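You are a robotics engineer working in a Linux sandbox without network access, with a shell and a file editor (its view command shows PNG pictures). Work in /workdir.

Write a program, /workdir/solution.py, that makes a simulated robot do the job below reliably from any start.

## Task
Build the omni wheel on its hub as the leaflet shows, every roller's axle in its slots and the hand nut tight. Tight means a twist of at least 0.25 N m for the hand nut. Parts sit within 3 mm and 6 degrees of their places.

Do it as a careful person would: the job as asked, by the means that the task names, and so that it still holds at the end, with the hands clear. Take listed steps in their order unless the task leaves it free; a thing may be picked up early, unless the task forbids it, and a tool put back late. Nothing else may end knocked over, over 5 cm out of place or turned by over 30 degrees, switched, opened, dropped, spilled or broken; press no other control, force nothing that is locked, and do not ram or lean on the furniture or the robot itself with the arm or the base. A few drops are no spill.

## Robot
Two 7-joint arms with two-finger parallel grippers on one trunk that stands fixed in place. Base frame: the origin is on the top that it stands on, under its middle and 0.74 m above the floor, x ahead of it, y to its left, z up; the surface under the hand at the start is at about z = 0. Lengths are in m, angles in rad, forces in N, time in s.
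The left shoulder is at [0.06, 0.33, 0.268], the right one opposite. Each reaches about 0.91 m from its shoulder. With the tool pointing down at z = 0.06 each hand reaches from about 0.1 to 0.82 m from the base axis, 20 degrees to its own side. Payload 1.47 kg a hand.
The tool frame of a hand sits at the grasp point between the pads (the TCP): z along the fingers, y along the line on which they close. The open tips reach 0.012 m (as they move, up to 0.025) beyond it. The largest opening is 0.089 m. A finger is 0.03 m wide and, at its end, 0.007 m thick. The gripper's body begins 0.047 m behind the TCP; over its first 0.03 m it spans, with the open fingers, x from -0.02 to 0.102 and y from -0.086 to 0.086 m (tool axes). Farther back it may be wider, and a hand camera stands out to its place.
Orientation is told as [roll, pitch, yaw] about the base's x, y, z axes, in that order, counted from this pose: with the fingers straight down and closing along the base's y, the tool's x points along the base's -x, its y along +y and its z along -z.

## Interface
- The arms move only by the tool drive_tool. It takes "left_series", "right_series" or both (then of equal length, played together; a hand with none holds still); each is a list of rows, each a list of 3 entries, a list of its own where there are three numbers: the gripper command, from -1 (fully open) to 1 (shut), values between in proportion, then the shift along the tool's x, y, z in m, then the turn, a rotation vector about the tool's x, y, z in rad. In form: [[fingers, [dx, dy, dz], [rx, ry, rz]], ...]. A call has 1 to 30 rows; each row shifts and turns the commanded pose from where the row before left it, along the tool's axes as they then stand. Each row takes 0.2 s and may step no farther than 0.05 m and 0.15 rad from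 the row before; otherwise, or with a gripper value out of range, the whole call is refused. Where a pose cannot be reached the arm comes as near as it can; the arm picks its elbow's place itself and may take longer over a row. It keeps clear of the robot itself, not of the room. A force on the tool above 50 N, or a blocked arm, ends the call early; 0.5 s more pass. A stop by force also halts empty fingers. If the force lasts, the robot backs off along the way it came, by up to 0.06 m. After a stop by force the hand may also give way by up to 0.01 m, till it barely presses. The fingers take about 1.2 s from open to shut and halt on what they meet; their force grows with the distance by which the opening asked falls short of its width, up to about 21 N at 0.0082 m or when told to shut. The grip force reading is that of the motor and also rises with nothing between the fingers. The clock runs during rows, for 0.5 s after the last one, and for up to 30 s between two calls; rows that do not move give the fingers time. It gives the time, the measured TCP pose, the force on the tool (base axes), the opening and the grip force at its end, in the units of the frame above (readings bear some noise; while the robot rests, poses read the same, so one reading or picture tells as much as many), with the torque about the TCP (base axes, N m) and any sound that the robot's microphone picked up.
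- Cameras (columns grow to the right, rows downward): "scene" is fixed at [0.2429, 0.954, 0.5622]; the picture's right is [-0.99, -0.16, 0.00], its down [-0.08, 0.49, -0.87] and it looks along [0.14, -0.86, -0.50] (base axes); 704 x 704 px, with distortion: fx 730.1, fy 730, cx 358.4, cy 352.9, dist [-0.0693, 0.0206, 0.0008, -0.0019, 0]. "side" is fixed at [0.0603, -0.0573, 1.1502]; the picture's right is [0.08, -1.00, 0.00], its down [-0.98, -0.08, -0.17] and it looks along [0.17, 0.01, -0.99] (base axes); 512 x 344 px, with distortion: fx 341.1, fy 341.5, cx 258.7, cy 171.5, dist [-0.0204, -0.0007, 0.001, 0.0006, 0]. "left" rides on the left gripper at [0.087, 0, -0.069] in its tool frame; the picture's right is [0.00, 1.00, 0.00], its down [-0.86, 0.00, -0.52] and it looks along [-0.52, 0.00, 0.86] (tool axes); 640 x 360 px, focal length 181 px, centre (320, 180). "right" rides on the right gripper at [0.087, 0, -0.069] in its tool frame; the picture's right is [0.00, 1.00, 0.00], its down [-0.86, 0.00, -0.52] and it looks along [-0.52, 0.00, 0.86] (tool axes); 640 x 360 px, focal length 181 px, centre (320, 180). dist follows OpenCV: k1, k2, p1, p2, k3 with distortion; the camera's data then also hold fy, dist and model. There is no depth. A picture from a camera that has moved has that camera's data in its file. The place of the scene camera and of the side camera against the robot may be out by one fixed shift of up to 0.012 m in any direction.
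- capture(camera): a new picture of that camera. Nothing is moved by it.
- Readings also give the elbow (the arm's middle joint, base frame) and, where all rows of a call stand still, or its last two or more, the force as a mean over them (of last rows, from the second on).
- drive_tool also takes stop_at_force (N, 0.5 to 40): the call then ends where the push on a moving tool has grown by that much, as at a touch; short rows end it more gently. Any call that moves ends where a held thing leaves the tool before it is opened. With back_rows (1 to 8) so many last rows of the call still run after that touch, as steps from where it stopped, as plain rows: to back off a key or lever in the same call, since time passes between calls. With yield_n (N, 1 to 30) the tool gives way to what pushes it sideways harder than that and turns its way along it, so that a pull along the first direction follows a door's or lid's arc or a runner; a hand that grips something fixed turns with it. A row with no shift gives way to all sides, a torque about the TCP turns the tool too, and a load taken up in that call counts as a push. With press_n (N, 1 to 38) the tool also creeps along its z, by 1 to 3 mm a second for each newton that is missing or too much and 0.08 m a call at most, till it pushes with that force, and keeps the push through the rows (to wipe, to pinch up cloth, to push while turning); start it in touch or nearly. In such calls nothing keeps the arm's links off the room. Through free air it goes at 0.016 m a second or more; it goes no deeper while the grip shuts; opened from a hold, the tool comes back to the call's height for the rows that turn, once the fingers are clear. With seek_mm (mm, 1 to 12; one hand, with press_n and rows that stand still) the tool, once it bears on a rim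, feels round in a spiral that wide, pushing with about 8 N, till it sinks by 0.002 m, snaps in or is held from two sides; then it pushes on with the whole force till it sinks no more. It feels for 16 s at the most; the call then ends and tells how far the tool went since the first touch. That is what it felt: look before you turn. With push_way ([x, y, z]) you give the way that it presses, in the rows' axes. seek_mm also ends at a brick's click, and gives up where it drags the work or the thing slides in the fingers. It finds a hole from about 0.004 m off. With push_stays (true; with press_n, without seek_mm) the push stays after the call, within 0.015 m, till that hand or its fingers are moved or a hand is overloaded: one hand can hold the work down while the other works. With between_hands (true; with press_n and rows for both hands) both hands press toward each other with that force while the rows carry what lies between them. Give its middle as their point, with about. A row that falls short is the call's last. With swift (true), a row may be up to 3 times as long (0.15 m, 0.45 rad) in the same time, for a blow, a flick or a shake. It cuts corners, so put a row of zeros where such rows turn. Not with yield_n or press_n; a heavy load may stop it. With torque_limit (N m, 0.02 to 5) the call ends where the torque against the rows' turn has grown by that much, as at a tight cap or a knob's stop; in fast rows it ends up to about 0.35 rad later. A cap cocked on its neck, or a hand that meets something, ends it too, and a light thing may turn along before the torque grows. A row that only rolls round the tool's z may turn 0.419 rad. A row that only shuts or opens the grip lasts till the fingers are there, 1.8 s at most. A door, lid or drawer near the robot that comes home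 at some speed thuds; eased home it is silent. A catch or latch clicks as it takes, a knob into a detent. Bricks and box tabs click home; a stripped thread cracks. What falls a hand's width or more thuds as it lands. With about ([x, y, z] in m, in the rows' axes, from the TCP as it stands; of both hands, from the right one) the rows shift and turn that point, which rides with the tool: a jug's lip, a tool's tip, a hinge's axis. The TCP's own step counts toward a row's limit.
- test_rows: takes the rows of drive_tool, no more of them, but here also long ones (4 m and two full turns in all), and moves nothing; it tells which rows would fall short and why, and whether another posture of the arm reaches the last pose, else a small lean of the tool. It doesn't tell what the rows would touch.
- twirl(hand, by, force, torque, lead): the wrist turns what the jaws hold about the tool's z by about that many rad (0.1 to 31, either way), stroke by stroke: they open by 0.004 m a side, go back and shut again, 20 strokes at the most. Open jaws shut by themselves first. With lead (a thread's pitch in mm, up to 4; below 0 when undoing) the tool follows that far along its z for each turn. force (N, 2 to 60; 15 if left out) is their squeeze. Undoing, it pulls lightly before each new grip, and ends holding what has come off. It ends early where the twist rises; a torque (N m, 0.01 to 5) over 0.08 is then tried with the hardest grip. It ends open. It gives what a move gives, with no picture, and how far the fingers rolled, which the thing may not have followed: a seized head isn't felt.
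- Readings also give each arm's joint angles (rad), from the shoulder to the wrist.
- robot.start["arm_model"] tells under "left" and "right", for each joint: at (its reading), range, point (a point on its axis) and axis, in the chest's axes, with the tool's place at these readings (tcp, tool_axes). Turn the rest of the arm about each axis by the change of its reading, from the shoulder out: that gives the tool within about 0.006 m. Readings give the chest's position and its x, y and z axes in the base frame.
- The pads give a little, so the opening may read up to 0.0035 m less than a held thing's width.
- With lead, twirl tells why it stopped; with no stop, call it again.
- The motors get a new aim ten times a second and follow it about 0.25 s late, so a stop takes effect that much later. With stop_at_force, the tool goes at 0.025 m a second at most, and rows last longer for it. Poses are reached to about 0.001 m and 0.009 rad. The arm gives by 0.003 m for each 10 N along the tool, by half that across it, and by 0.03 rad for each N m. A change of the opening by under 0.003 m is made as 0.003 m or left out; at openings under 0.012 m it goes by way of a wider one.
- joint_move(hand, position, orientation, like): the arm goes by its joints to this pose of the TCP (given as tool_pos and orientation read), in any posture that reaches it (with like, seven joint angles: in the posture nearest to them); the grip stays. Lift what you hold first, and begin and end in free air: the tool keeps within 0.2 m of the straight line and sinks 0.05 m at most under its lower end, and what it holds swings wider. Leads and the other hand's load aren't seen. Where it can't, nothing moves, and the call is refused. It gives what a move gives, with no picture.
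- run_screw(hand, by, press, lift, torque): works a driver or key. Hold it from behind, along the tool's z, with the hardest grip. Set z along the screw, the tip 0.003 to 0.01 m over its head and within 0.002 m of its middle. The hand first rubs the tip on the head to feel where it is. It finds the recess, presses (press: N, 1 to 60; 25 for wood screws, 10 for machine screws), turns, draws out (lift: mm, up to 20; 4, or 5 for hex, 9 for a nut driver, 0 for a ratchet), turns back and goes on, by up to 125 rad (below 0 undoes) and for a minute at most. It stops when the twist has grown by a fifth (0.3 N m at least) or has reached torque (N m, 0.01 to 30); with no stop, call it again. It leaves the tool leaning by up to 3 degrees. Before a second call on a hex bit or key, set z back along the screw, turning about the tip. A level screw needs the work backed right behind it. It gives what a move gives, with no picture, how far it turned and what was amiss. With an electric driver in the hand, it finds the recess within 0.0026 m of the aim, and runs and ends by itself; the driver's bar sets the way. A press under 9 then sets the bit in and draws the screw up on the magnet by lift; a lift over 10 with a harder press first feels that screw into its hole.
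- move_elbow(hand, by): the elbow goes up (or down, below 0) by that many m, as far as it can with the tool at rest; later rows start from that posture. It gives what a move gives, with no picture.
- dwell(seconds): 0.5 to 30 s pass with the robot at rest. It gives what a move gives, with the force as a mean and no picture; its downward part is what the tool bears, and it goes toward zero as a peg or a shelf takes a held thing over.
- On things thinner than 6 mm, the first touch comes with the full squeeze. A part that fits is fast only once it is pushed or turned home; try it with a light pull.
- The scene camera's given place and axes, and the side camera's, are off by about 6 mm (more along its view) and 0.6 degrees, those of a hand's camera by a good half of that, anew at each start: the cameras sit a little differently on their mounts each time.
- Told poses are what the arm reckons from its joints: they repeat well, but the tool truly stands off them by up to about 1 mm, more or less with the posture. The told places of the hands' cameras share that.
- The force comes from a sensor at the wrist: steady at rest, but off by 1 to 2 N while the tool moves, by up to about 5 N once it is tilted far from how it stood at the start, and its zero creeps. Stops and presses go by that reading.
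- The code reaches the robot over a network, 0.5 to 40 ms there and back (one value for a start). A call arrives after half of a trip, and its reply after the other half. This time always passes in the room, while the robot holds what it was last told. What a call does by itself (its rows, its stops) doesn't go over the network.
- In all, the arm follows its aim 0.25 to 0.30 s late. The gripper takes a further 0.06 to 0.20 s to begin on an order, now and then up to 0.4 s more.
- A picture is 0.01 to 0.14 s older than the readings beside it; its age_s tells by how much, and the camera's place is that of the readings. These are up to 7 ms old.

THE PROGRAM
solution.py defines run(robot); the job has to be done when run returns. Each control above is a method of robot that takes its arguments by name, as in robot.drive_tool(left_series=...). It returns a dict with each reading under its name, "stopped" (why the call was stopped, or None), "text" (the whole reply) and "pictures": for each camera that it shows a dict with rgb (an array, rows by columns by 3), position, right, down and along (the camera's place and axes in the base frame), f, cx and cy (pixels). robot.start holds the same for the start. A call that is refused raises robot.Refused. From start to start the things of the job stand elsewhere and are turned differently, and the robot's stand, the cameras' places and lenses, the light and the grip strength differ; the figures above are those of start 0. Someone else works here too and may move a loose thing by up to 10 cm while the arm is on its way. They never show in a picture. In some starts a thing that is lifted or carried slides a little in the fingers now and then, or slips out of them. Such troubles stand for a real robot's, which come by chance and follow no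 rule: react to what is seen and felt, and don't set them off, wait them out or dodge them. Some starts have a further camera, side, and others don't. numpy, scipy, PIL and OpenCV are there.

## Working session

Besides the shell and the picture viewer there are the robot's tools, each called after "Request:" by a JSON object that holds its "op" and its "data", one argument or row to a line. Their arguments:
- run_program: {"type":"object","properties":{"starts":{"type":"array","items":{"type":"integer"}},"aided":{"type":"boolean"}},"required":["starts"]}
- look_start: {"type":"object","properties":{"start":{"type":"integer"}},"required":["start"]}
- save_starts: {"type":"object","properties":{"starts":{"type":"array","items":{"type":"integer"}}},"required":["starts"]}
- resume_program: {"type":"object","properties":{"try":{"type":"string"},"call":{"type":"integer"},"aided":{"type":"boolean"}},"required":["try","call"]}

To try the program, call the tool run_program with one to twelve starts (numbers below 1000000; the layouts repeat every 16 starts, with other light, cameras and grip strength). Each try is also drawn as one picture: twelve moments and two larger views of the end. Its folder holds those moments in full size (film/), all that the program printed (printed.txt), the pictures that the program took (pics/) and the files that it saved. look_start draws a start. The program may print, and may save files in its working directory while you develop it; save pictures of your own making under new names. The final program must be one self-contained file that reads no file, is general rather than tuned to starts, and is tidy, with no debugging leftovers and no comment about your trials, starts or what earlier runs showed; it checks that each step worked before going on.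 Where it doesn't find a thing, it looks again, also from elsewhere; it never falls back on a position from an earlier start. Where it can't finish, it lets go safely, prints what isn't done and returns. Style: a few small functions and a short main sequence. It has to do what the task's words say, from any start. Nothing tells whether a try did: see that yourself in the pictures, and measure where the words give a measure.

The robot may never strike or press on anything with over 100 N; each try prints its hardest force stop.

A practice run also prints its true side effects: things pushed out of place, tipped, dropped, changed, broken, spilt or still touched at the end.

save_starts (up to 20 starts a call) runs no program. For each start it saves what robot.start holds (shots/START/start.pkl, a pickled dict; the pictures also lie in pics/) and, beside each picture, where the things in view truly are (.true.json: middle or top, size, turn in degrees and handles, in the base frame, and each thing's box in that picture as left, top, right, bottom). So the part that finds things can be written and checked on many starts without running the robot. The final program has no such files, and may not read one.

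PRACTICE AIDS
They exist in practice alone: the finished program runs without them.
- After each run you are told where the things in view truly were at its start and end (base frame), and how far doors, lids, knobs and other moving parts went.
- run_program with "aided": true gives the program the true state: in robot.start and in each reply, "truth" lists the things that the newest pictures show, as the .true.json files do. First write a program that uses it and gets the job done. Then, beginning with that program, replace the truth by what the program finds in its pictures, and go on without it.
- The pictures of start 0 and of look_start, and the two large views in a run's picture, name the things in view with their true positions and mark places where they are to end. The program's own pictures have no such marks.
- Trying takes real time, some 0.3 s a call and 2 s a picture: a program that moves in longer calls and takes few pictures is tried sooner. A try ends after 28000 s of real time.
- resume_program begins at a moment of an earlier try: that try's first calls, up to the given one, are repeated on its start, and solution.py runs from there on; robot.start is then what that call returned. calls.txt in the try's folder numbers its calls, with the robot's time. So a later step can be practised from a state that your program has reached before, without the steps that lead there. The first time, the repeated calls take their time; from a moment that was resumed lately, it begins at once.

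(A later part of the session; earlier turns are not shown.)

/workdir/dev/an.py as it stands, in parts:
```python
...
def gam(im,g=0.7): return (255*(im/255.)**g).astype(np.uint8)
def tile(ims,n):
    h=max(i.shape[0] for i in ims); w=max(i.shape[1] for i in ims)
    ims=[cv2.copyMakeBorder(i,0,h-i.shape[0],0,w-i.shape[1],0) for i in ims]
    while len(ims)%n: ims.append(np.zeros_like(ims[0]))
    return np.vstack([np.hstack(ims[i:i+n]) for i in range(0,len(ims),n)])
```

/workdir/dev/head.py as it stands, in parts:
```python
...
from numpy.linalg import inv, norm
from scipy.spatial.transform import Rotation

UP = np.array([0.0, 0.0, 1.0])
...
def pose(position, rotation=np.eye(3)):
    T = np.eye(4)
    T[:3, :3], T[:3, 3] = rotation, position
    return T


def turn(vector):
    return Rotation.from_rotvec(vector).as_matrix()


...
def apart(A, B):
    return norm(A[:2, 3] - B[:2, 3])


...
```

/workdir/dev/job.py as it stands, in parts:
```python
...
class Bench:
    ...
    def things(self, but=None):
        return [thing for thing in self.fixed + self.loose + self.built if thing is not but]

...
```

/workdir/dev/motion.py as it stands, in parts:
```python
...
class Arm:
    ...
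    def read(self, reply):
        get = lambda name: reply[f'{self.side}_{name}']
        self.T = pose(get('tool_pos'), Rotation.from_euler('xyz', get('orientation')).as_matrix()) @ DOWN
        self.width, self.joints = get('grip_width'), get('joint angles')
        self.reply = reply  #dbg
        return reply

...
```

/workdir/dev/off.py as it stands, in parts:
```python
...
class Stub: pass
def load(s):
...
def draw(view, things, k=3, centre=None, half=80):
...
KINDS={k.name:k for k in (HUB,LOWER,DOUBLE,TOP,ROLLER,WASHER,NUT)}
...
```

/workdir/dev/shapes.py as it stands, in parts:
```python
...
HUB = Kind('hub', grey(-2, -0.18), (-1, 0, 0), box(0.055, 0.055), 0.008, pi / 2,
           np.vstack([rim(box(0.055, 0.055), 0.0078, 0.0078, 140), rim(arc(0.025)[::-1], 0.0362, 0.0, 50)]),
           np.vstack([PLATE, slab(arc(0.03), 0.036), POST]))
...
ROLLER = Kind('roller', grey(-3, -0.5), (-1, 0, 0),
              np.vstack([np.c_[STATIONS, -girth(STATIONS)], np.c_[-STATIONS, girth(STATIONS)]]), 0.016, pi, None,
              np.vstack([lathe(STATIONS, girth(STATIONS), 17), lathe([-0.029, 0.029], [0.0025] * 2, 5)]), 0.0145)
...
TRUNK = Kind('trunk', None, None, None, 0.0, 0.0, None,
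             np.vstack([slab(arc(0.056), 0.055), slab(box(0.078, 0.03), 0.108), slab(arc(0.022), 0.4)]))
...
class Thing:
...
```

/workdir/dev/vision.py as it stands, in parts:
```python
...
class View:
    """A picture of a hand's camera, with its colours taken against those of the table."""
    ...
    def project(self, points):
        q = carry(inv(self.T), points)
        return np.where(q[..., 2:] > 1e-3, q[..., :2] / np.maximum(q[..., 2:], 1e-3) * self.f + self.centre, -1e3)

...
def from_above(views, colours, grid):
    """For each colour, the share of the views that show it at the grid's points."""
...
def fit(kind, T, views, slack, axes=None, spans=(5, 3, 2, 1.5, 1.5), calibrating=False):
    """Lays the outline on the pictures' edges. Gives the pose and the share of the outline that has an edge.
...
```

Request:
{"op": "run_program", "data": {
  "starts": [17,18,20,22,23,25,26,28,29,30,31,21],
  "aided": true
}}

```text
start 17: the program ran to its end; ended at 152 s after 121 calls; force stops 0; side effects: none; picture: runs/025_start17/film.png
truly, at the start (base frame, m): lower spider middle [0.137, -0.046, 0.005], turned 56.0 degrees; double spider middle [0.435, -0.002, 0.013], turned -55.0 degrees; top spider middle [0.398, 0.209, 0.008], turned -32.0 degrees; wheel roller middle [0.211, -0.264, 0.014], turned 49.0 degrees; wheel roller middle [0.19, -0.346, 0.014], turned 21.0 degrees; wheel roller middle [0.322, -0.614, 0.014], turned -32.0 degrees; wheel roller middle [0.476, -0.454, 0.014], turned -1.0 degrees; wheel roller middle [0.379, -0.258, 0.016], turned -163.0 degrees; wheel roller middle [0.532, -0.381, 0.014], turned 7.0 degrees; wheel roller middle [0.209, -0.18, 0.014], turned 168.0 degrees; wheel roller middle [0.305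, -0.33, 0.018], turned -118.0 degrees; thick washer middle [0.541, -0.256, 0.005], turned -179.0 degrees; hand nut middle [0.449, -0.208, 0.009], turned 116.0 degrees; wheel leaflet middle [0.7, -0.11, 0.133], turned -91.0 degrees; wheel hub middle [0.295, -0.15, 0.062], turned -90.0 degrees; tennis ball middle [0.178, 0.149, 0.037], turned 63.0 degrees
truly, at the end (base frame, m): lower spider middle [0.295, -0.15, 0.041], turned -90.0 degrees; double spider middle [0.435, -0.002, 0.013], turned -55.0 degrees; top spider middle [0.398, 0.209, 0.008], turned -32.0 degrees; wheel roller middle [0.211, -0.264, 0.014], turned 49.0 degrees; wheel roller middle [0.19, -0.346, 0.014], turned 21.0 degrees; wheel roller middle [0.322, -0.614, 0.014], turned -32.0 degrees; wheel roller middle [0.476, -0.454, 0.014], turned -1.0 degrees; wheel roller middle [0.379, -0.258, 0.016], turned -163.0 degrees; wheel roller middle [0.532, -0.381, 0.014], turned 7.0 degrees; wheel roller middle [0.209, -0.18, 0.014], turned 168.0 degrees; wheel roller middle [0.305, -0.33, 0.018], turned -118.0 degrees; thick washer middle [0.541, -0.256, 0.005], turned -179.0 degrees; hand nut middle [0.449, -0.208, 0.009], turned 116.0 degrees; wheel hub middle [0.295, -0.15, 0.062], turned -90.0 degrees; tennis ball middle [0.178, 0.149, 0.037], turned 63.0 degrees; small green dish middle [0.178, 0.149, 0.01], turned -117.0 degrees
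stage 0
swing refused (280.0 580.0 280.0 y-31) [ 0.33  0.85  0.28  1.75  0.   -0.    0.  ]
DROP lower spider 0 off 0 z 132 -> [(0, 41)]

start 18: the program ran to its end; ended at 461 s after 397 calls; force stops 0; side effects: none; picture: runs/025_start18/film.png
truly, at the start (base frame, m): lower spider middle [0.128, 0.158, 0.005], turned 141.0 degrees; double spider middle [0.413, 0.159, 0.013], turned -99.0 degrees; top spider middle [0.439, 0.414, 0.008], turned -99.0 degrees; wheel roller middle [0.195, -0.11, 0.014], turned 55.0 degrees; wheel roller middle [0.114, -0.229, 0.014], turned 125.0 degrees; wheel roller middle [0.543, -0.255, 0.014], turned -99.0 degrees; wheel roller middle [0.4, -0.283, 0.018], turned 171.0 degrees; wheel roller middle [0.239, -0.037, 0.014], turned 120.0 degrees; wheel roller middle [0.246, -0.379, 0.014], turned -122.0 degrees; wheel roller middle [0.561, -0.052, 0.014], turned -157.0 degrees; wheel roller middle [0.352, -0.02, 0.014], turned -82.0 degrees; thick washer middle [0.42, 0.034, 0.005], turned 166.0 degrees; hand nut middle [0.551, 0.199, 0.009], turned -36.0 degrees; wheel hub middle [0.295, 0.05, 0.062], turned -90.0 degrees; tennis ball middle [0.289, 0.368, 0.037], turned 112.0 degrees; small green dish middle [0.289, 0.368, 0.01], turned -68.0 degrees
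truly, at the end (base frame, m): lower spider middle [0.295, 0.05, 0.041], turned -1.0 degrees; double spider middle [0.295, 0.05, 0.058], turned 179.0 degrees; top spider middle [0.295, 0.05, 0.079], turned 89.0 degrees; wheel roller middle [0.247, 0.051, 0.042], turned 179.0 degrees; wheel roller middle [0.261, 0.018, 0.068], turned 44.0 degrees; wheel roller middle [0.262, 0.084, 0.068], turned -45.0 degrees; wheel roller middle [0.328, 0.083, 0.068], turned -136.0 degrees; wheel roller middle [0.294, 0.004, 0.042], turned 89.0 degrees; wheel roller middle [0.328, 0.017, 0.068], turned -45.0 degrees; wheel roller middle [0.295, 0.097, 0.042], turned -91.0 degrees; wheel roller middle [0.341, 0.05, 0.042], turned -1.0 degrees; thick washer middle [0.42, 0.034, 0.005], turned 166.0 degrees; hand nut middle [0.551, 0.199, 0.009], turned -36.0 degrees; wheel hub middle [0.295, 0.05, 0.062], turned -90.0 degrees; tennis ball middle [0.289, 0.368, 0.037], turned 112.0 degrees; small green dish middle [0.289, 0.368, 0.01], turned -68.0 degrees
stage 10
DROP top spider 10 off 0 z 138 -> [(1, 79)]

start 20: the program ran to its end; ended at 415 s after 357 calls; force stops 0; side effects: none; picture: runs/025_start20/film.png
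truly, at the start (base frame, m): lower spider middle [0.182, 0.184, 0.005], turned -142.0 degrees; double spider middle [0.382, 0.226, 0.013], turned -20.0 degrees; top spider middle [0.371, 0.491, 0.008], turned -145.0 degrees; wheel roller middle [0.061, 0.094, 0.014], turned 31.0 degrees; wheel roller middle [0.357, -0.272, 0.022], turned 116.0 degrees; wheel roller middle [0.369, -0.059, 0.016], turned -3.0 degrees; wheel roller middle [0.197, -0.274, 0.014], turned 63.0 degrees; wheel roller middle [0.496, -0.294, 0.014], turned 51.0 degrees; wheel roller middle [0.321, -0.045, 0.014], turned -129.0 degrees; wheel roller middle [0.071, -0.076, 0.014], turned 73.0 degrees; wheel roller middle [0.368, 0.073, 0.014], turned -161.0 degrees; thick washer middle [0.116, 0.017, 0.005], turned 91.0 degrees; hand nut middle [0.453, 0.01, 0.009], turned 26.0 degrees; wheel hub middle [0.245, 0.05, 0.062], turned -90.0 degrees; wheel leaflet middle [0.63, 0.062, 0.133], turned -89.0 degrees; tennis ball middle [0.188, 0.378, 0.037], turned 66.0 degrees
truly, at the end (base frame, m): lower spider middle [0.245, 0.05, 0.041], turned 180.0 degrees; double spider middle [0.245, 0.05, 0.058], turned 0.0 degrees; top spider middle [0.371, 0.491, 0.008], turned -145.0 degrees; wheel roller middle [0.245, 0.097, 0.042], turned 90.0 degrees; wheel roller middle [0.357, -0.272, 0.022], turned 116.0 degrees; wheel roller middle [0.245, 0.003, 0.042], turned 90.0 degrees; wheel roller middle [0.197, -0.274, 0.014], turned 63.0 degrees; wheel roller middle [0.198, 0.05, 0.042], turned 180.0 degrees; wheel roller middle [0.212, 0.017, 0.068], turned -135.0 degrees; wheel roller middle [0.071, -0.076, 0.014], turned 73.0 degrees; wheel roller middle [0.292, 0.05, 0.042], turned 180.0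 degrees; thick washer middle [0.116, 0.017, 0.005], turned 91.0 degrees; hand nut middle [0.453, 0.01, 0.009], turned 26.0 degrees; wheel hub middle [0.245, 0.05, 0.062], turned -90.0 degrees; tennis ball middle [0.188, 0.378, 0.037], turned 66.0 degrees; wheel leaflet middle [0.63, 0.062, 0.133], turned -89.0 degrees
stage 6
DROP roller 6 off 13 z 162 -> [(189, 15)]
roller: dropped
DROP roller 6 off 0 z 130 -> [(47, 68)]

start 22: the program ran to its end; ended at 419 s after 344 calls; force stops 0; side effects: none; picture: runs/025_start22/film.png
truly, at the start (base frame, m): lower spider middle [0.059, 0.147, 0.005], turned 43.0 degrees; double spider middle [0.411, 0.276, 0.013], turned -165.0 degrees; top spider middle [0.372, 0.508, 0.008], turned 164.0 degrees; wheel roller middle [0.175, -0.034, 0.014], turned -6.0 degrees; wheel roller middle [0.467, 0.133, 0.014], turned -153.0 degrees; wheel roller middle [0.303, -0.134, 0.018], turned 77.0 degrees; wheel roller middle [0.263, -0.267, 0.015], turned -32.0 degrees; wheel roller middle [0.447, -0.121, 0.014], turned 71.0 degrees; wheel roller middle [0.357, 0.039, 0.014], turned 137.0 degrees; wheel roller middle [0.487, -0.014, 0.014], turned -37.0 degrees; wheel roller middle [0.152, 0.031, 0.014], turned -96.0 degrees; thick washer middle [0.357, 0.162, 0.005], turned -7.0 degrees; hand nut middle [0.254, 0.019, 0.009], turned -61.0 degrees; wheel leaflet middle [0.648, 0.142, 0.133], turned -86.0 degrees; wheel hub middle [0.245, 0.1, 0.062], turned -90.0 degrees
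truly, at the end (base frame, m): lower spider middle [0.245, 0.099, 0.041], turned -90.0 degrees; double spider middle [0.411, 0.276, 0.013], turned -165.0 degrees; top spider middle [0.372, 0.508, 0.008], turned 164.0 degrees; wheel roller middle [0.246, 0.146, 0.042], turned 90.0 degrees; wheel roller middle [0.292, 0.1, 0.042], turned 179.0 degrees; wheel roller middle [0.303, -0.134, 0.018], turned 77.0 degrees; wheel roller middle [0.263, -0.267, 0.015], turned -32.0 degrees; wheel roller middle [0.241, 0.134, 0.069], turned -177.0 degrees; wheel roller middle [0.069, 0.116, 0.015], turned 0.0 degrees; wheel roller middle [0.263, -0.019, 0.018], turned 90.0 degrees; wheel roller middle [0.152, 0.031, 0.014], turned -96.0 degrees; thick washer middle [0.357, 0.162, 0.005], turned -7.0 degrees; hand nut middle [0.254, 0.02, 0.009], turned -61.0 degrees; wheel hub middle [0.245, 0.1, 0.062], turned -90.0 degrees; wheel leaflet middle [0.648, 0.142, 0.133], turned -86.0 degrees; tennis ball middle [0.128, 0.444, 0.037], turned 82.0 degrees
stage 3
DROP roller 3 off 2 z 180 -> [(120, 18)]
roller: dropped
DROP roller 3 off 0 z 180 -> [(177, 15)]
roller: dropped
DROP roller 3 off 0 z 180 -> [(34, 69)]

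start 23: the program ran to its end; ended at 494 s after 429 calls; force stops 0; side effects: none; picture: runs/025_start23/film.png
truly, at the start (base frame, m): lower spider middle [0.222, 0.222, 0.005], turned 69.0 degrees; double spider middle [0.383, 0.219, 0.013], turned -84.0 degrees; top spider middle [0.523, 0.445, 0.008], turned 70.0 degrees; wheel roller middle [0.405, -0.306, 0.017], turned -166.0 degrees; wheel roller middle [0.151, 0.002, 0.014], turned -45.0 degrees; wheel roller middle [0.179, -0.244, 0.014], turned 129.0 degrees; wheel roller middle [0.537, -0.118, 0.014], turned -94.0 degrees; wheel roller middle [0.426, 0.052, 0.014], turned -25.0 degrees; wheel roller middle [0.145, -0.154, 0.014], turned 172.0 degrees; wheel roller middle [0.562, -0.302, 0.014], turned 48.0 degrees; wheel roller middle [0.418, -0.371, 0.014], turned -76.0 degrees; thick washer middle [0.559, -0.219, 0.005], turned 6.0 degrees; hand nut middle [0.499, 0.027, 0.009], turned 86.0 degrees; wheel hub middle [0.295, 0.05, 0.062], turned -90.0 degrees; wheel leaflet middle [0.69, 0.088, 0.133], turned -91.0 degrees
truly, at the end (base frame, m): lower spider middle [0.295, 0.05, 0.041], turned -90.0 degrees; double spider middle [0.295, 0.05, 0.058], turned -91.0 degrees; top spider middle [0.523, 0.445, 0.008], turned 70.0 degrees; wheel roller middle [0.405, -0.306, 0.017], turned -166.0 degrees; wheel roller middle [0.342, 0.05, 0.042], turned 0.0 degrees; wheel roller middle [0.179, -0.244, 0.014], turned 129.0 degrees; wheel roller middle [0.295, 0.097, 0.042], turned 90.0 degrees; wheel roller middle [0.248, 0.051, 0.042], turned -180.0 degrees; wheel roller middle [0.295, 0.003, 0.042], turned 90.0 degrees; wheel roller middle [0.535, -0.354, 0.015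], turned -71.0 degrees; wheel roller middle [0.418, -0.371, 0.014], turned -76.0 degrees; thick washer middle [0.559, -0.219, 0.005], turned 6.0 degrees; hand nut middle [0.499, 0.027, 0.009], turned 86.0 degrees; wheel hub middle [0.295, 0.05, 0.062], turned -90.0 degrees; tennis ball middle [0.231, 0.388, 0.037], turned 97.0 degrees; wheel leaflet middle [0.69, 0.088, 0.133], turned -91.0 degrees
stage 5
roller: stopped in row 7 (right hand): the held thing left the tool; the commanded pose is now the measured one
roller: stopped in row 8 (left hand): the held thing left the tool; the commanded pose is now the measured one
roller: stopped in row 14 (right hand): the held thing left the tool; the commanded pose is now the measured one
DROP double spider 5 off 0 z 160 -> [(1, 58)]

start 25: the program ran to its end; ended at 576 s after 481 calls; force stops 0; side effects: none; picture: runs/025_start25/film.png
truly, at the start (base frame, m): lower spider middle [0.24, 0.16, 0.005], turned 3.0 degrees; double spider middle [0.417, 0.243, 0.013], turned -59.0 degrees; top spider middle [0.416, 0.475, 0.008], turned -160.0 degrees; wheel roller middle [0.142, -0.253, 0.014], turned -147.0 degrees; wheel roller middle [0.479, 0.107, 0.014], turned 98.0 degrees; wheel roller middle [0.555, -0.241, 0.014], turned 102.0 degrees; wheel roller middle [0.545, -0.151, 0.014], turned -132.0 degrees; wheel roller middle [0.433, 0.022, 0.014], turned 55.0 degrees; wheel roller middle [0.143, -0.052, 0.014], turned -41.0 degrees; wheel roller middle [0.254, -0.048, 0.014], turned -135.0 degrees; wheel roller middle [0.544, 0.034, 0.014], turned 92.0 degrees; thick washer middle [0.19, 0.046, 0.005], turned 132.0 degrees; hand nut middle [0.306, -0.38, 0.009], turned -47.0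 degrees; wheel hub middle [0.295, 0.05, 0.062], turned -90.0 degrees; wheel leaflet middle [0.698, 0.023, 0.133], turned -89.0 degrees
truly, at the end (base frame, m): lower spider middle [0.295, 0.05, 0.041], turned 0.0 degrees; double spider middle [0.295, 0.05, 0.058], turned -90.0 degrees; top spider middle [0.416, 0.475, 0.008], turned -160.0 degrees; wheel roller middle [0.142, -0.253, 0.014], turned -147.0 degrees; wheel roller middle [0.295, 0.097, 0.042], turned -90.0 degrees; wheel roller middle [0.218, 0.126, 0.022], turned -134.0 degrees; wheel roller middle [0.582, 0.171, 0.015], turned 15.0 degrees; wheel roller middle [0.188, 0.156, 0.015], turned 45.0 degrees; wheel roller middle [0.248, 0.05, 0.042], turned -180.0 degrees; wheel roller middle [0.341, 0.05, 0.042], turned -180.0 degrees; wheel roller middle [0.295, 0.003, 0.042], turned 90.0 degrees; thick washer middle [0.19, 0.046, 0.005], turned 132.0 degrees; hand nut middle [0.306, -0.38, 0.009], turned -47.0 degrees; wheel hub middle [0.295, 0.05, 0.062], turned -90.0 degrees; tennis ball middle [0.253, 0.349, 0.037], turned 60.0 degrees; small green dish middle [0.253, 0.349, 0.01], turned -120.0 degrees
stage 6
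DROP roller 6 off 0 z 206 -> [(149, 15)]
roller: dropped
DROP roller 6 off 37 z 206 -> [(254, 15)]
roller: dropped
DROP roller 6 off 48 z 206 -> [(312, 15)]
roller: dropped
DROP roller 6 off 0 z 206 -> [(108, 22)]

start 26: the program ran to its end; ended at 575 s after 496 calls; force stops 0; side effects: none; picture: runs/025_start26/film.png
truly, at the start (base frame, m): lower spider middle [0.192, 0.171, 0.005], turned -100.0 degrees; double spider middle [0.443, 0.123, 0.013], turned -103.0 degrees; top spider middle [0.412, 0.411, 0.008], turned 161.0 degrees; wheel roller middle [0.231, -0.056, 0.014], turned 99.0 degrees; wheel roller middle [0.17, 0.012, 0.014], turned -58.0 degrees; wheel roller middle [0.408, -0.4, 0.014], turned -82.0 degrees; wheel roller middle [0.314, -0.353, 0.014], turned -150.0 degrees; wheel roller middle [0.218, -0.128, 0.014], turned 77.0 degrees; wheel roller middle [0.444, 0.0, 0.014], turned -92.0 degrees; wheel roller middle [0.544, -0.181, 0.014], turned 153.0 degrees; wheel roller middle [0.145, -0.193, 0.014], turned 29.0 degrees; thick washer middle [0.314, 0.131, 0.005], turned -84.0 degrees; hand nut middle [0.52, -0.017, 0.009], turned 36.0 degrees; wheel hub middle [0.295, 0.05, 0.062], turned -90.0 degrees; wheel leaflet middle [0.696, 0.049, 0.133], turned -89.0 degrees
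truly, at the end (base frame, m): lower spider middle [0.295, 0.051, 0.041], turned 90.0 degrees; double spider middle [0.295, 0.05, 0.058], turned -90.0 degrees; top spider middle [0.295, 0.05, 0.079], turned 0.0 degrees; wheel roller middle [0.342, 0.051, 0.042], turned 180.0 degrees; wheel roller middle [0.296, 0.097, 0.042], turned 90.0 degrees; wheel roller middle [0.262, 0.084, 0.068], turned 135.0 degrees; wheel roller middle [0.329, 0.084, 0.068], turned -135.0 degrees; wheel roller middle [0.295, 0.004, 0.042], turned -90.0 degrees; wheel roller middle [0.249, 0.051, 0.042], turned 180.0 degrees; wheel roller middle [0.329, 0.017, 0.068], turned 135.0 degrees; wheel roller middle [0.262, 0.017, 0.068], turned 45.0 degrees; thick washer middle [0.295, 0.05, 0.091], turned -174.0 degrees; hand nut middle [0.295, 0.05, 0.111], turned 54.0 degrees; wheel hub middle [0.295, 0.05, 0.062], turned -90.0 degrees; wheel leaflet middle [0.696, 0.049, 0.133], turned -89.0 degrees; tennis ball middle [0.225, 0.404, 0.037], turned 58.0 degrees
stage 12
roller: left hand out of reach, approached as far as the arm can
DROP hand nut 12 off 0 z 160 -> [(1, 111)]

start 28: the program ran to its end; ended at 356 s after 287 calls; force stops 0; side effects: none; picture: runs/025_start28/film.png
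truly, at the start (base frame, m): lower spider middle [0.123, 0.188, 0.005], turned 122.0 degrees; double spider middle [0.414, 0.319, 0.013], turned -86.0 degrees; top spider middle [0.455, 0.492, 0.008], turned 123.0 degrees; wheel roller middle [0.293, 0.278, 0.014], turned 62.0 degrees; wheel roller middle [0.536, 0.054, 0.014], turned 153.0 degrees; wheel roller middle [0.502, -0.043, 0.014], turned -131.0 degrees; wheel roller middle [0.58, -0.117, 0.014], turned 124.0 degrees; wheel roller middle [0.237, -0.278, 0.014], turned 1.0 degrees; wheel roller middle [0.238, 0.036, 0.014], turned 89.0 degrees; wheel roller middle [0.492, -0.167, 0.014], turned 58.0 degrees; wheel roller middle [0.439, 0.072, 0.014], turned 48.0 degrees; thick washer middle [0.5, 0.14, 0.005], turned -88.0 degrees; hand nut middle [0.433, 0.161, 0.009], turned 68.0 degrees; wheel hub middle [0.295, 0.15, 0.062], turned -90.0 degrees; wheel leaflet middle [0.703, 0.191, 0.133], turned -92.0 degrees; tennis ball middle [0.159, 0.446, 0.037], turned 92.0 degrees
truly, at the end (base frame, m): lower spider middle [0.295, 0.15, 0.043], turned 90.0 degrees; double spider middle [0.414, 0.319, 0.013], turned -86.0 degrees; top spider middle [0.455, 0.492, 0.008], turned 123.0 degrees; wheel roller middle [0.295, 0.491, 0.015], turned -87.0 degrees; wheel roller middle [0.536, 0.054, 0.014], turned 153.0 degrees; wheel roller middle [0.502, -0.043, 0.014], turned -131.0 degrees; wheel roller middle [0.58, -0.117, 0.014], turned 124.0 degrees; wheel roller middle [0.237, -0.278, 0.014], turned 1.0 degrees; wheel roller middle [0.294, 0.197, 0.041], turned -90.0 degrees; wheel roller middle [0.248, 0.149, 0.041], turned 179.0 degrees; wheel roller middle [0.263, 0.183, 0.058], turned 120.0 degrees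; thick washer middle [0.5, 0.14, 0.005], turned -88.0 degrees; hand nut middle [0.433, 0.161, 0.009], turned 68.0 degrees; wheel hub middle [0.295, 0.15, 0.062], turned -89.0 degrees; tennis ball middle [0.159, 0.446, 0.037], turned 92.0 degrees; small green dish middle [0.159, 0.446, 0.01], turned -88.0 degrees
stage 3
DROP roller 3 off 0 z 180 -> [(111, 15), (342, 15)]
roller: dropped
DROP roller 3 off 3 z 180 -> [(46, 58)]

start 29: the program ran to its end; ended at 467 s after 384 calls; force stops 0; side effects: none; picture: runs/025_start29/film.png
truly, at the start (base frame, m): lower spider middle [0.151, 0.147, 0.005], turned 24.0 degrees; double spider middle [0.485, 0.089, 0.013], turned -148.0 degrees; top spider middle [0.409, 0.285, 0.008], turned 88.0 degrees; wheel roller middle [0.337, 0.074, 0.014], turned -4.0 degrees; wheel roller middle [0.509, -0.303, 0.014], turned 82.0 degrees; wheel roller middle [0.425, -0.06, 0.014], turned -32.0 degrees; wheel roller middle [0.165, -0.154, 0.014], turned -30.0 degrees; wheel roller middle [0.269, -0.287, 0.015], turned -80.0 degrees; wheel roller middle [0.233, -0.15, 0.014], turned 171.0 degrees; wheel roller middle [0.3, -0.512, 0.014], turned 122.0 degrees; wheel roller middle [0.346, -0.285, 0.018], turned 104.0 degrees; thick washer middle [0.206, -0.029, 0.005], turned 80.0 degrees; hand nut middle [0.286, 0.16, 0.009], turned -7.0 degrees; wheel hub middle [0.295, -0.05, 0.062], turned -90.0 degrees; wheel leaflet middle [0.695, -0.022, 0.133], turned -87.0 degrees; tennis ball middle [0.215, 0.289, 0.037], turned 97.0 degrees
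truly, at the end (base frame, m): lower spider middle [0.295, -0.05, 0.041], turned -87.0 degrees; double spider middle [0.485, 0.089, 0.013], turned -148.0 degrees; top spider middle [0.409, 0.285, 0.008], turned 88.0 degrees; wheel roller middle [0.195, 0.116, 0.015], turned -49.0 degrees; wheel roller middle [0.276, -0.152, 0.015], turned 175.0 degrees; wheel roller middle [0.173, -0.108, 0.015], turned 42.0 degrees; wheel roller middle [0.17, -0.16, 0.015], turned -33.0 degrees; wheel roller middle [0.269, -0.287, 0.015], turned -80.0 degrees; wheel roller middle [0.342, -0.047, 0.042], turned -177.0 degrees; wheel roller middle [0.3, -0.512, 0.014], turned 122.0 degrees; wheel roller middle [0.346, -0.285, 0.018], turned 104.0 degrees; thick washer middle [0.206, -0.029, 0.005], turned 80.0 degrees; hand nut middle [0.286, 0.16, 0.009], turned -7.0 degrees; wheel hub middle [0.295, -0.05, 0.062], turned -89.0 degrees; tennis ball middle [0.215, 0.289, 0.037], turned 97.0 degrees; wheel leaflet middle [0.695, -0.022, 0.133], turned -87.0 degrees
stage 2
DROP roller 2 off 7 z 180 -> [(166, 15)]
roller: dropped
DROP roller 2 off 0 z 180 -> [(132, 15)]
roller: dropped
DROP roller 2 off 0 z 180 -> [(135, 15), (104, 15)]
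roller: dropped
DROP roller 2 off 14 z 180 -> [(193, 15)]

start 30: the program ran to its end; ended at 285 s after 240 calls; force stops 0; side effects: none; picture: runs/025_start30/film.png
truly, at the start (base frame, m): lower spider middle [0.284, 0.244, 0.005], turned 16.0 degrees; double spider middle [0.459, 0.248, 0.013], turned -103.0 degrees; top spider middle [0.455, 0.441, 0.008], turned -36.0 degrees; wheel roller middle [0.29, -0.007, 0.015], turned -19.0 degrees; wheel roller middle [0.156, 0.088, 0.014], turned -95.0 degrees; wheel roller middle [0.223, -0.112, 0.014], turned -71.0 degrees; wheel roller middle [0.363, -0.022, 0.018], turned 77.0 degrees; wheel roller middle [0.474, 0.114, 0.014], turned 162.0 degrees; wheel roller middle [0.505, -0.078, 0.014], turned 103.0 degrees; wheel roller middle [0.123, -0.229, 0.014], turned -5.0 degrees; wheel roller middle [0.463, -0.21, 0.014], turned -10.0 degrees; thick washer middle [0.502, 0.037, 0.005], turned 101.0 degrees; hand nut middle [0.393, 0.054, 0.009], turned 154.0 degrees; wheel hub middle [0.295, 0.1, 0.062], turned -90.0 degrees; wheel leaflet middle [0.676, 0.063, 0.133], turned -88.0 degrees; tennis ball middle [0.188, 0.436, 0.037], turned 76.0 degrees
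truly, at the end (base frame, m): lower spider middle [0.295, 0.1, 0.041], turned -89.0 degrees; double spider middle [0.459, 0.248, 0.013], turned -103.0 degrees; top spider middle [0.455, 0.441, 0.008], turned -36.0 degrees; wheel roller middle [0.342, 0.101, 0.042], turned 2.0 degrees; wheel roller middle [0.296, 0.053, 0.042], turned -89.0 degrees; wheel roller middle [0.294, 0.147, 0.042], turned 91.0 degrees; wheel roller middle [0.363, -0.022, 0.018], turned 77.0 degrees; wheel roller middle [0.474, 0.114, 0.014], turned 162.0 degrees; wheel roller middle [0.248, 0.099, 0.042], turned 1.0 degrees; wheel roller middle [0.123, -0.229, 0.014], turned -5.0 degrees; wheel roller middle [0.463, -0.21, 0.014], turned -10.0 degrees; thick washer middle [0.502, 0.037, 0.005], turned 101.0 degrees; hand nut middle [0.393, 0.054, 0.009], turned 154.0 degrees; wheel hub middle [0.295, 0.1, 0.062], turned -90.0 degrees; wheel leaflet middle [0.676, 0.063, 0.133], turned -88.0 degrees; tennis ball middle [0.188, 0.436, 0.037], turned 76.0 degrees
stage 4
DROP roller 4 off 0 z 121 -> [(47, 42)]

start 31: the program ran to its end; ended at 682 s after 587 calls; force stops 0; side effects: none; picture: runs/025_start31/film.png
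truly, at the start (base frame, m): lower spider middle [0.153, 0.196, 0.005], turned -142.0 degrees; double spider middle [0.428, 0.239, 0.013], turned 159.0 degrees; top spider middle [0.405, 0.42, 0.008], turned 148.0 degrees; wheel roller middle [0.567, -0.236, 0.014], turned 130.0 degrees; wheel roller middle [0.368, -0.023, 0.014], turned 19.0 degrees; wheel roller middle [0.12, -0.091, 0.014], turned -140.0 degrees; wheel roller middle [0.179, -0.007, 0.014], turned 84.0 degrees; wheel roller middle [0.448, -0.049, 0.014], turned 15.0 degrees; wheel roller middle [0.202, -0.222, 0.014], turned 156.0 degrees; wheel roller middle [0.295, -0.377, 0.014], turned -48.0 degrees; wheel roller middle [0.314, -0.125, 0.018], turned -72.0 degrees; thick washer middle [0.554, 0.096, 0.005], turned 120.0 degrees; hand nut middle [0.384, 0.081, 0.009], turned -114.0 degrees; wheel hub middle [0.295, 0.05, 0.062], turned -90.0 degrees; wheel leaflet middle [0.703, 0.068, 0.133], turned -91.0 degrees; tennis ball middle [0.196, 0.411, 0.037], turned 72.0 degrees
truly, at the end (base frame, m): lower spider middle [0.295, 0.05, 0.041], turned 180.0 degrees; double spider middle [0.347, 0.142, 0.04], turned 77.0 degrees; top spider middle [0.405, 0.42, 0.008], turned 148.0 degrees; wheel roller middle [0.295, 0.003, 0.042], turned 90.0 degrees; wheel roller middle [0.368, -0.023, 0.014], turned 19.0 degrees; wheel roller middle [0.12, -0.091, 0.014], turned -140.0 degrees; wheel roller middle [0.248, 0.05, 0.042], turned 0.0 degrees; wheel roller middle [0.295, 0.097, 0.042], turned -90.0 degrees; wheel roller middle [0.202, -0.222, 0.014], turned 156.0 degrees; wheel roller middle [0.342, 0.049, 0.042], turned 0.0 degrees; wheel roller middle [0.314, -0.125, 0.018], turned -72.0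 degrees; thick washer middle [0.554, 0.096, 0.005], turned 120.0 degrees; hand nut middle [0.384, 0.081, 0.009], turned -114.0 degrees; tennis ball middle [0.196, 0.411, 0.037], turned 72.0 degrees; small green dish middle [0.196, 0.411, 0.01], turned -108.0 degrees
stage 5
DROP double spider 5 off 50 z 160 -> [(106, 40)]
double spider: dropped
double spider: it was not found
double spider: it was not found
double spider: it was not found
double spider: it was not found
double spider: it was not found
double spider: it was not found
double spider: it was not found
double spider: it was not found
double spider: it was not found

start 21: the program ran to its end; ended at 505 s after 426 calls; force stops 0; side effects: none; picture: runs/025_start21/film.png
truly, at the start (base frame, m): lower spider middle [0.213, 0.176, 0.005], turned 145.0 degrees; double spider middle [0.445, 0.164, 0.013], turned -175.0 degrees; top spider middle [0.433, 0.332, 0.008], turned 144.0 degrees; wheel roller middle [0.396, 0.051, 0.014], turned 173.0 degrees; wheel roller middle [0.461, -0.177, 0.015], turned -90.0 degrees; wheel roller middle [0.28, -0.377, 0.014], turned -166.0 degrees; wheel roller middle [0.177, -0.268, 0.014], turned -172.0 degrees; wheel roller middle [0.466, 0.048, 0.014], turned -139.0 degrees; wheel roller middle [0.464, -0.365, 0.014], turned -60.0 degrees; wheel roller middle [0.198, -0.06, 0.014], turned -136.0 degrees; wheel roller middle [0.363, -0.183, 0.018], turned 174.0 degrees; thick washer middle [0.502, -0.258, 0.005], turned 121.0 degrees; hand nut middle [0.505, -0.065, 0.009], turned -23.0 degrees; wheel hub middle [0.295, 0.05, 0.062], turned -90.0 degrees; wheel leaflet middle [0.678, 0.065, 0.133], turned -91.0 degrees; tennis ball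 middle [0.255, 0.336, 0.037], turned 93.0 degrees
truly, at the end (base frame, m): lower spider middle [0.295, 0.05, 0.041], turned 0.0 degrees; double spider middle [0.295, 0.05, 0.058], turned 179.0 degrees; top spider middle [0.295, 0.05, 0.079], turned 89.0 degrees; wheel roller middle [0.342, 0.049, 0.042], turned 180.0 degrees; wheel roller middle [0.328, 0.016, 0.068], turned -46.0 degrees; wheel roller middle [0.262, 0.084, 0.068], turned -46.0 degrees; wheel roller middle [0.329, 0.082, 0.068], turned -136.0 degrees; wheel roller middle [0.295, 0.003, 0.042], turned 90.0 degrees; wheel roller middle [0.248, 0.05, 0.042], turned 180.0 degrees; wheel roller middle [0.296, 0.097, 0.042], turned -91.0 degrees; wheel roller middle [0.262, 0.017, 0.068], turned 44.0 degrees; thick washer middle [0.502, -0.258, 0.005], turned 121.0 degrees; hand nut middle [0.505, -0.065, 0.009], turned -23.0 degrees; wheel hub middle [0.295, 0.05, 0.062], turned -90.0 degrees; tennis ball middle [0.255, 0.336, 0.037], turned 93.0 degrees; small green dish middle [0.255, 0.336, 0.01], turned -87.0 degrees
stage 10
DROP top spider 10 off 0 z 138 -> [(1, 79)]
```

```bash
cd /workdir
cat >> dev/off.py <<'E'
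def mounts(run):
    import re
    return {l.split()[1]:[float(x) for x in re.search(r'\[(.*)\]',l)[1].split()] for l in open(f'/workdir/runs/{run}/log.txt') if l.startswith('calib')}
def drop(run,i=-1):
    d=pickle.load(open(sorted(glob.glob(f'/workdir/runs/{run}/drop*.pkl'))[i],'rb'))
    a=Stub(); a.mount=d['mount']; a.width=.0888; a.hub=d['hub']; V=[]
    for T,pic,tr in d['S']:
        a.T=T; v=View(pic,a); v.raw=pic['rgb']; V.append(v)
    return d,V
E
cat > /tmp/t.py <<'E'
exec(open('/workdir/dev/off.py').read())
ims=[]
for s in (22,28,31,25):
    d,V=drop(f'025_start{s}')
    for v in V:
        m=v.project(d['hub'][:3,3]+[0,0,.05]).astype(int)
        im=cv2.copyMakeBorder(gam(v.raw[...,::-1].copy()),200,200,200,200,0)[m[1]+200-110:m[1]+200+110,m[0]+200-130:m[0]+200+130]
        ims.append(cv2.resize(im,None,fx=1.6,fy=1.6,interpolation=cv2.INTER_CUBIC))
cv2.imwrite('/workdir/v/a.png',tile(ims,4))
E
python /tmp/t.py
```

```text
(no output)
```

View /workdir/v/a.png

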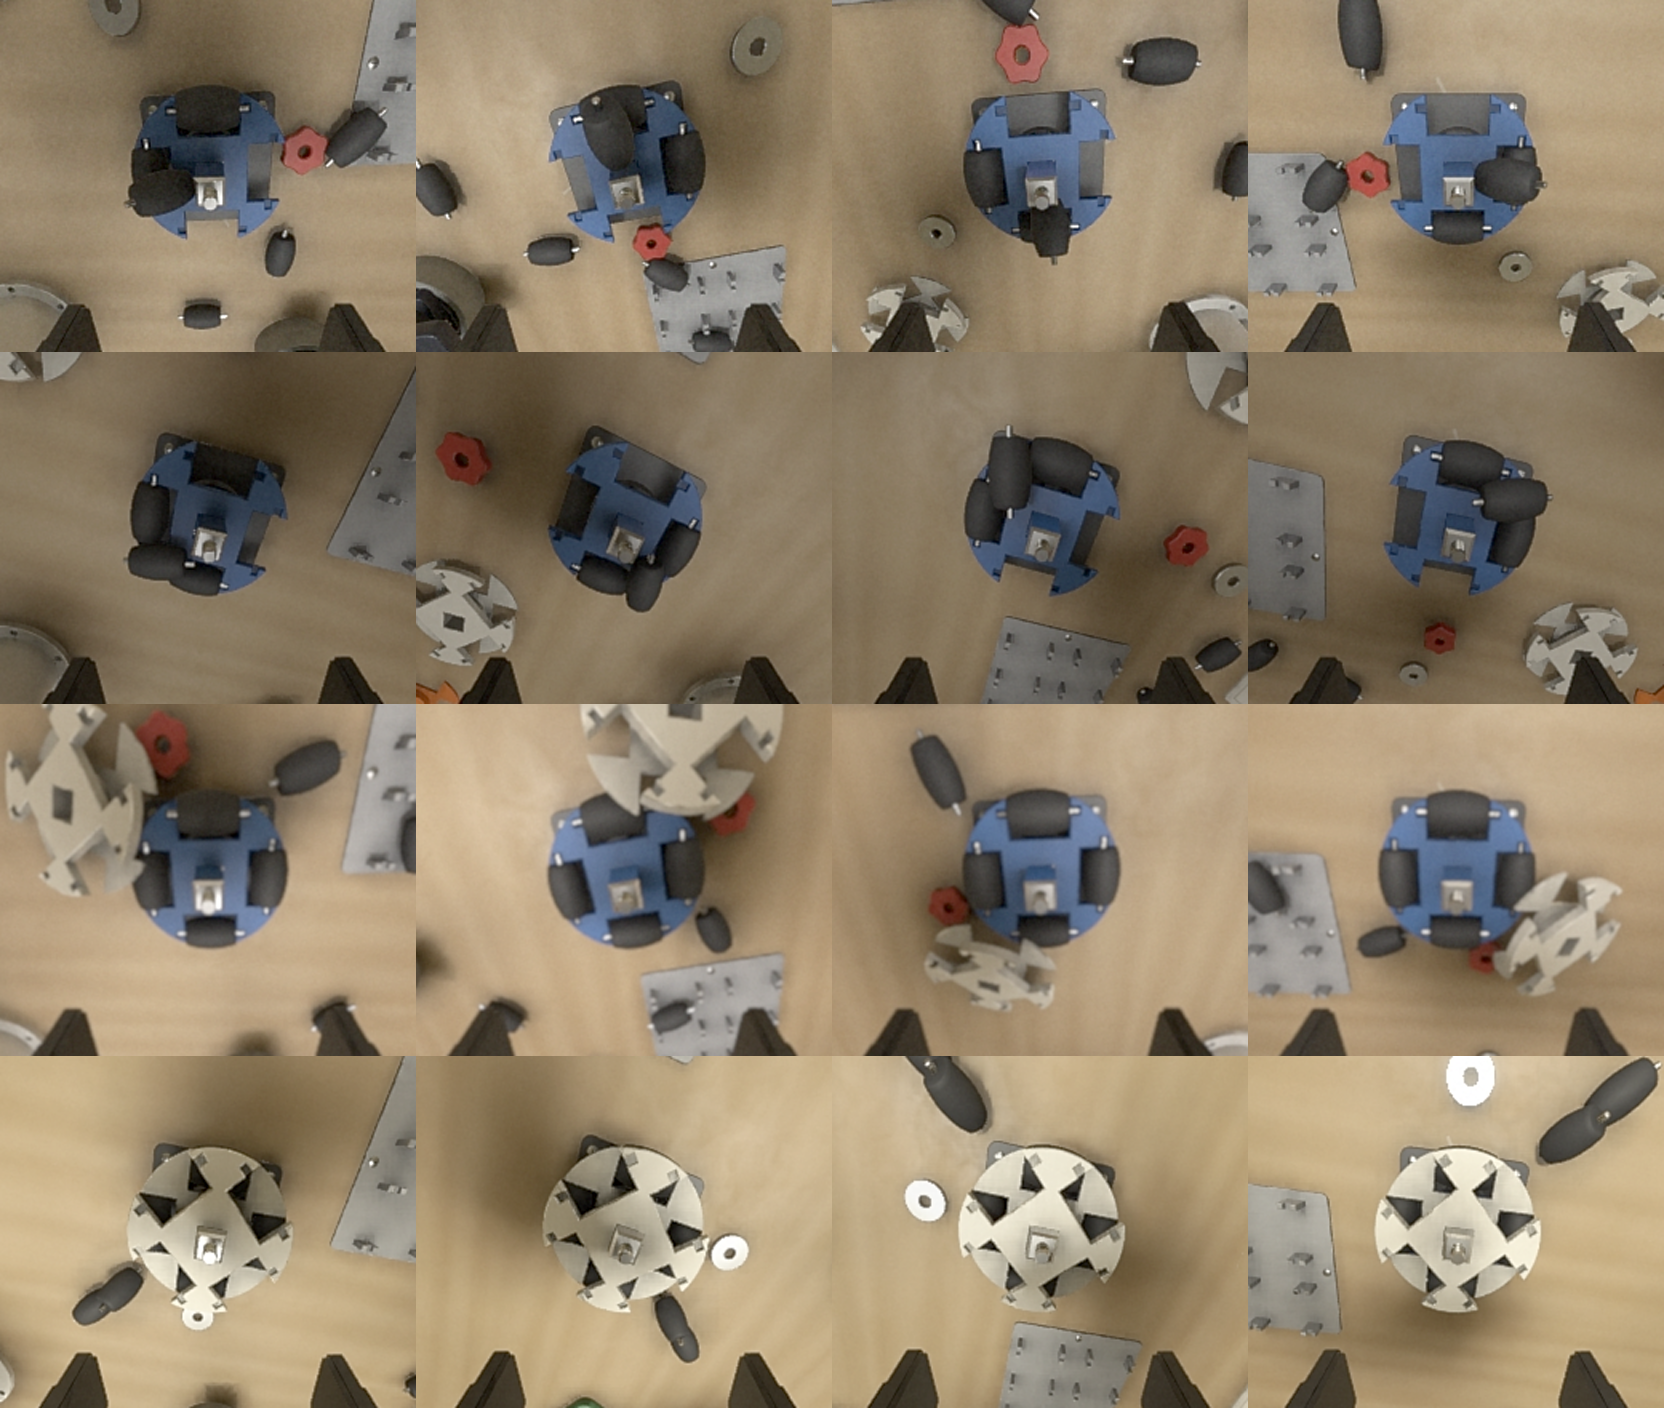

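```bash
cd /workdir; cat >> dev/vision.py <<'E'


def coloured_room(kind, views, known, corner, step):
    """For each cell of a block of room, how surely it shows the kind's colour and lies over the known things."""
    cells = np.mgrid[:100, :100, :50].transpose(1, 2, 3, 0)
    room = from_above(views, [kind.colour], corner + step * cells.reshape(100, -1, 3)).reshape(100, 100, 50) ** 2
    floor = np.zeros((100, 100), np.float32)
    i, j, k = np.clip(np.round((np.vstack([thing.points() for thing in known]) - corner) / step), 0, 99).astype(int).T
    np.maximum.at(floor, (i, j), k)
    floor = cv2.morphologyEx(floor, cv2.MORPH_CLOSE, np.ones((3, 3)))
    return np.pad((room * (cells[..., 2] >= floor[..., None]))[1:-1, 1:-1, 1:-1], 1)


def hunt(kind, views, known, centre, step=0.003, tries=400):
    """A thing of this kind that lies anyhow near the centre: random poses climb into the room that has its colour."""
    corner, random = np.r_[centre - 50 * step, -step], np.random.default_rng(0)
    room = coloured_room(kind, views, known, corner, step)
    body = random.permutation(kind.solid)[:150]

    def filling(places, turns):
        points = body @ turns.transpose(0, 2, 1) + places[:, None]
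        return map_coordinates(room, np.moveaxis(points - corner, 2, 0) / step, order=1).mean(axis=1)

    weight = np.float64(room.ravel()) ** 3 + 1e-12
    places = corner + step * np.c_[np.unravel_index(random.choice(room.size, tries, p=weight / weight.sum()), room.shape)]
    turns = turn(random.normal(0, 0.3, (tries, 3))) @ turn(random.uniform(0, 2 * pi, (tries, 1)) * UP)
    scores = filling(places, turns)
    for size in np.geomspace(1, 0.1, 150):
        trial = places + random.normal(0, 0.01 * size, (tries, 3)), turn(random.normal(0, 0.25 * size, (tries, 3))) @ turns
        rated = filling(*trial)
        better = (rated > scores) & (trial[1][:, 2, 2] > 0.4 if kind is not ROLLER else True)
        places[better], turns[better], scores[better] = trial[0][better], trial[1][better], rated[better]
    fits = []
    for _ in range(6):
        i = np.argmax(scores)
        T, share = pose(places[i], turns[i]), 0.0
        for _ in range(2):
            T, share = fit(kind, T, views, (0.005, 0.005, 0.005, 0.15, 0.15, 0.15))
        fits.append((share * filling(T[None, :3, 3], T[None, :3, :3])[0], T, share, scores[i]))
        scores[norm(places - places[i], axis=1) < 0.005] = 0
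    return sorted(fits, key=lambda f: -f[0])
E
sed -i 's/^from scipy.spatial.transform/from scipy.ndimage import map_coordinates\nfrom scipy.spatial.transform/' dev/head.py
cat > /tmp/t.py <<'E'
exec(open('/workdir/dev/off.py').read())
ims=[]
for run in sorted(glob.glob('/workdir/runs/025_*')):
    run=run.split('/')[-1]
    L=[l.split('->')[1].strip() for l in open(f'/workdir/runs/{run}/log.txt') if l.startswith('DROP')]
    for i,l in enumerate(L):
        d,V=drop(run,i); kind=KINDS[d['kind']]
        known=[Thing(HUB,d['hub']),Thing(TRUNK,np.eye(4))]+[Thing(KINDS[k],T) for k,T in d['built']+d['loose']]
        t=time.time(); F=hunt(kind,V,known,d['hub'][:2,3])
        print(run[4:],kind.name,l,[ '%.2f sh%.2f f%.2f r%.0f z%.0f t%.2f'%(r,sh,f,apart(T,d['hub'])*1000,T[2,3]*1000,abs(T[2,0]) if kind is ROLLER else np.arccos(T[2,2])) for r,T,sh,f in F[:2]],round(time.time()-t,1))
        if i==len(L)-1: ims.append(draw(V[1],[(kind,F[0][1])],2,half=100))
cv2.imwrite('/workdir/v/a.png',tile(ims,4))
E
python /tmp/t.py
```

```text
start17 lower spider [(0, 41)] ['0.61 sh0.93 f0.68 r1 z36 t0.01', '0.61 sh0.93 f0.65 r1 z36 t0.02'] 1.3
start18 top spider [(1, 79)] ['0.67 sh0.89 f0.75 r0 z72 t0.00', '0.66 sh0.88 f0.74 r0 z72 t0.00'] 1.2
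start20 roller [(189, 15)] ['0.03 sh0.24 f0.22 r181 z58 t0.47', '0.03 sh0.24 f0.21 r181 z58 t0.46'] 1.1
start20 roller [(47, 68)] ['0.48 sh0.73 f0.70 r47 z69 t0.05', '0.38 sh0.57 f0.74 r45 z72 t0.24'] 1.1
start21 top spider [(1, 79)] ['0.68 sh0.94 f0.72 r0 z72 t0.00', '0.67 sh0.94 f0.69 r0 z72 t0.00'] 1.2
start22 roller [(120, 18)] ['0.54 sh0.89 f0.75 r119 z20 t0.10', '0.51 sh0.90 f0.60 r119 z20 t0.11'] 1.0
start22 roller [(177, 15)] ['0.20 sh0.79 f0.47 r120 z21 t0.18', '0.16 sh0.58 f0.51 r116 z25 t0.73'] 1.3
start22 roller [(34, 69)] ['0.23 sh0.53 f0.50 r34 z70 t0.60', '0.13 sh0.32 f0.53 r40 z66 t0.95'] 1.0
start23 double spider [(1, 58)] ['0.06 sh0.12 f0.61 r124 z35 t1.08', '0.06 sh0.10 f0.61 r126 z33 t1.21'] 1.1
start25 roller [(149, 15)] ['0.48 sh0.97 f0.68 r149 z17 t0.06', '0.48 sh0.97 f0.62 r149 z17 t0.06'] 1.0
start25 roller [(254, 15)] ['0.15 sh0.96 f0.34 r150 z16 t0.05', '0.14 sh0.96 f0.33 r150 z16 t0.04'] 1.0
start25 roller [(312, 15)] ['0.24 sh0.95 f0.39 r149 z17 t0.06', '0.23 sh0.94 f0.41 r149 z17 t0.06'] 1.0
start25 roller [(108, 22)] ['0.43 sh0.84 f0.62 r109 z23 t0.68', '0.42 sh0.83 f0.65 r109 z23 t0.69'] 1.0
start26 hand nut [(1, 111)] ['0.52 sh0.75 f0.76 r0 z102 t0.02', '0.52 sh0.75 f0.77 r0 z102 t0.01'] 0.8
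start28 roller [(111, 15), (342, 15)] ['0.49 sh0.98 f0.58 r110 z16 t0.03', '0.48 sh0.98 f0.66 r110 z16 t0.03'] 1.0
start28 roller [(46, 58)] ['0.19 sh0.34 f0.70 r49 z68 t0.78', '0.18 sh0.39 f0.69 r47 z56 t0.33'] 1.1
start29 roller [(166, 15)] ['0.20 sh0.97 f0.35 r165 z17 t0.06', '0.11 sh0.60 f0.38 r160 z23 t0.17'] 1.1
start29 roller [(132, 15)] ['0.53 sh0.94 f0.73 r132 z17 t0.05', '0.52 sh0.94 f0.71 r132 z17 t0.05'] 1.0
start29 roller [(135, 15), (104, 15)] ['0.47 sh0.98 f0.67 r103 z17 t0.03', '0.47 sh0.98 f0.59 r103 z17 t0.03'] 1.0
start29 roller [(193, 15)] ['0.18 sh0.82 f0.46 r134 z18 t0.18', '0.14 sh0.68 f0.45 r103 z18 t0.58'] 1.2
start30 roller [(47, 42)] ['0.31 sh0.50 f0.84 r45 z47 t0.29', '0.30 sh0.47 f0.83 r45 z47 t0.29'] 1.1
start31 double spider [(106, 40)] ['0.07 sh0.14 f0.52 r131 z29 t1.06', '0.05 sh0.11 f0.54 r142 z23 t1.13'] 1.3
```

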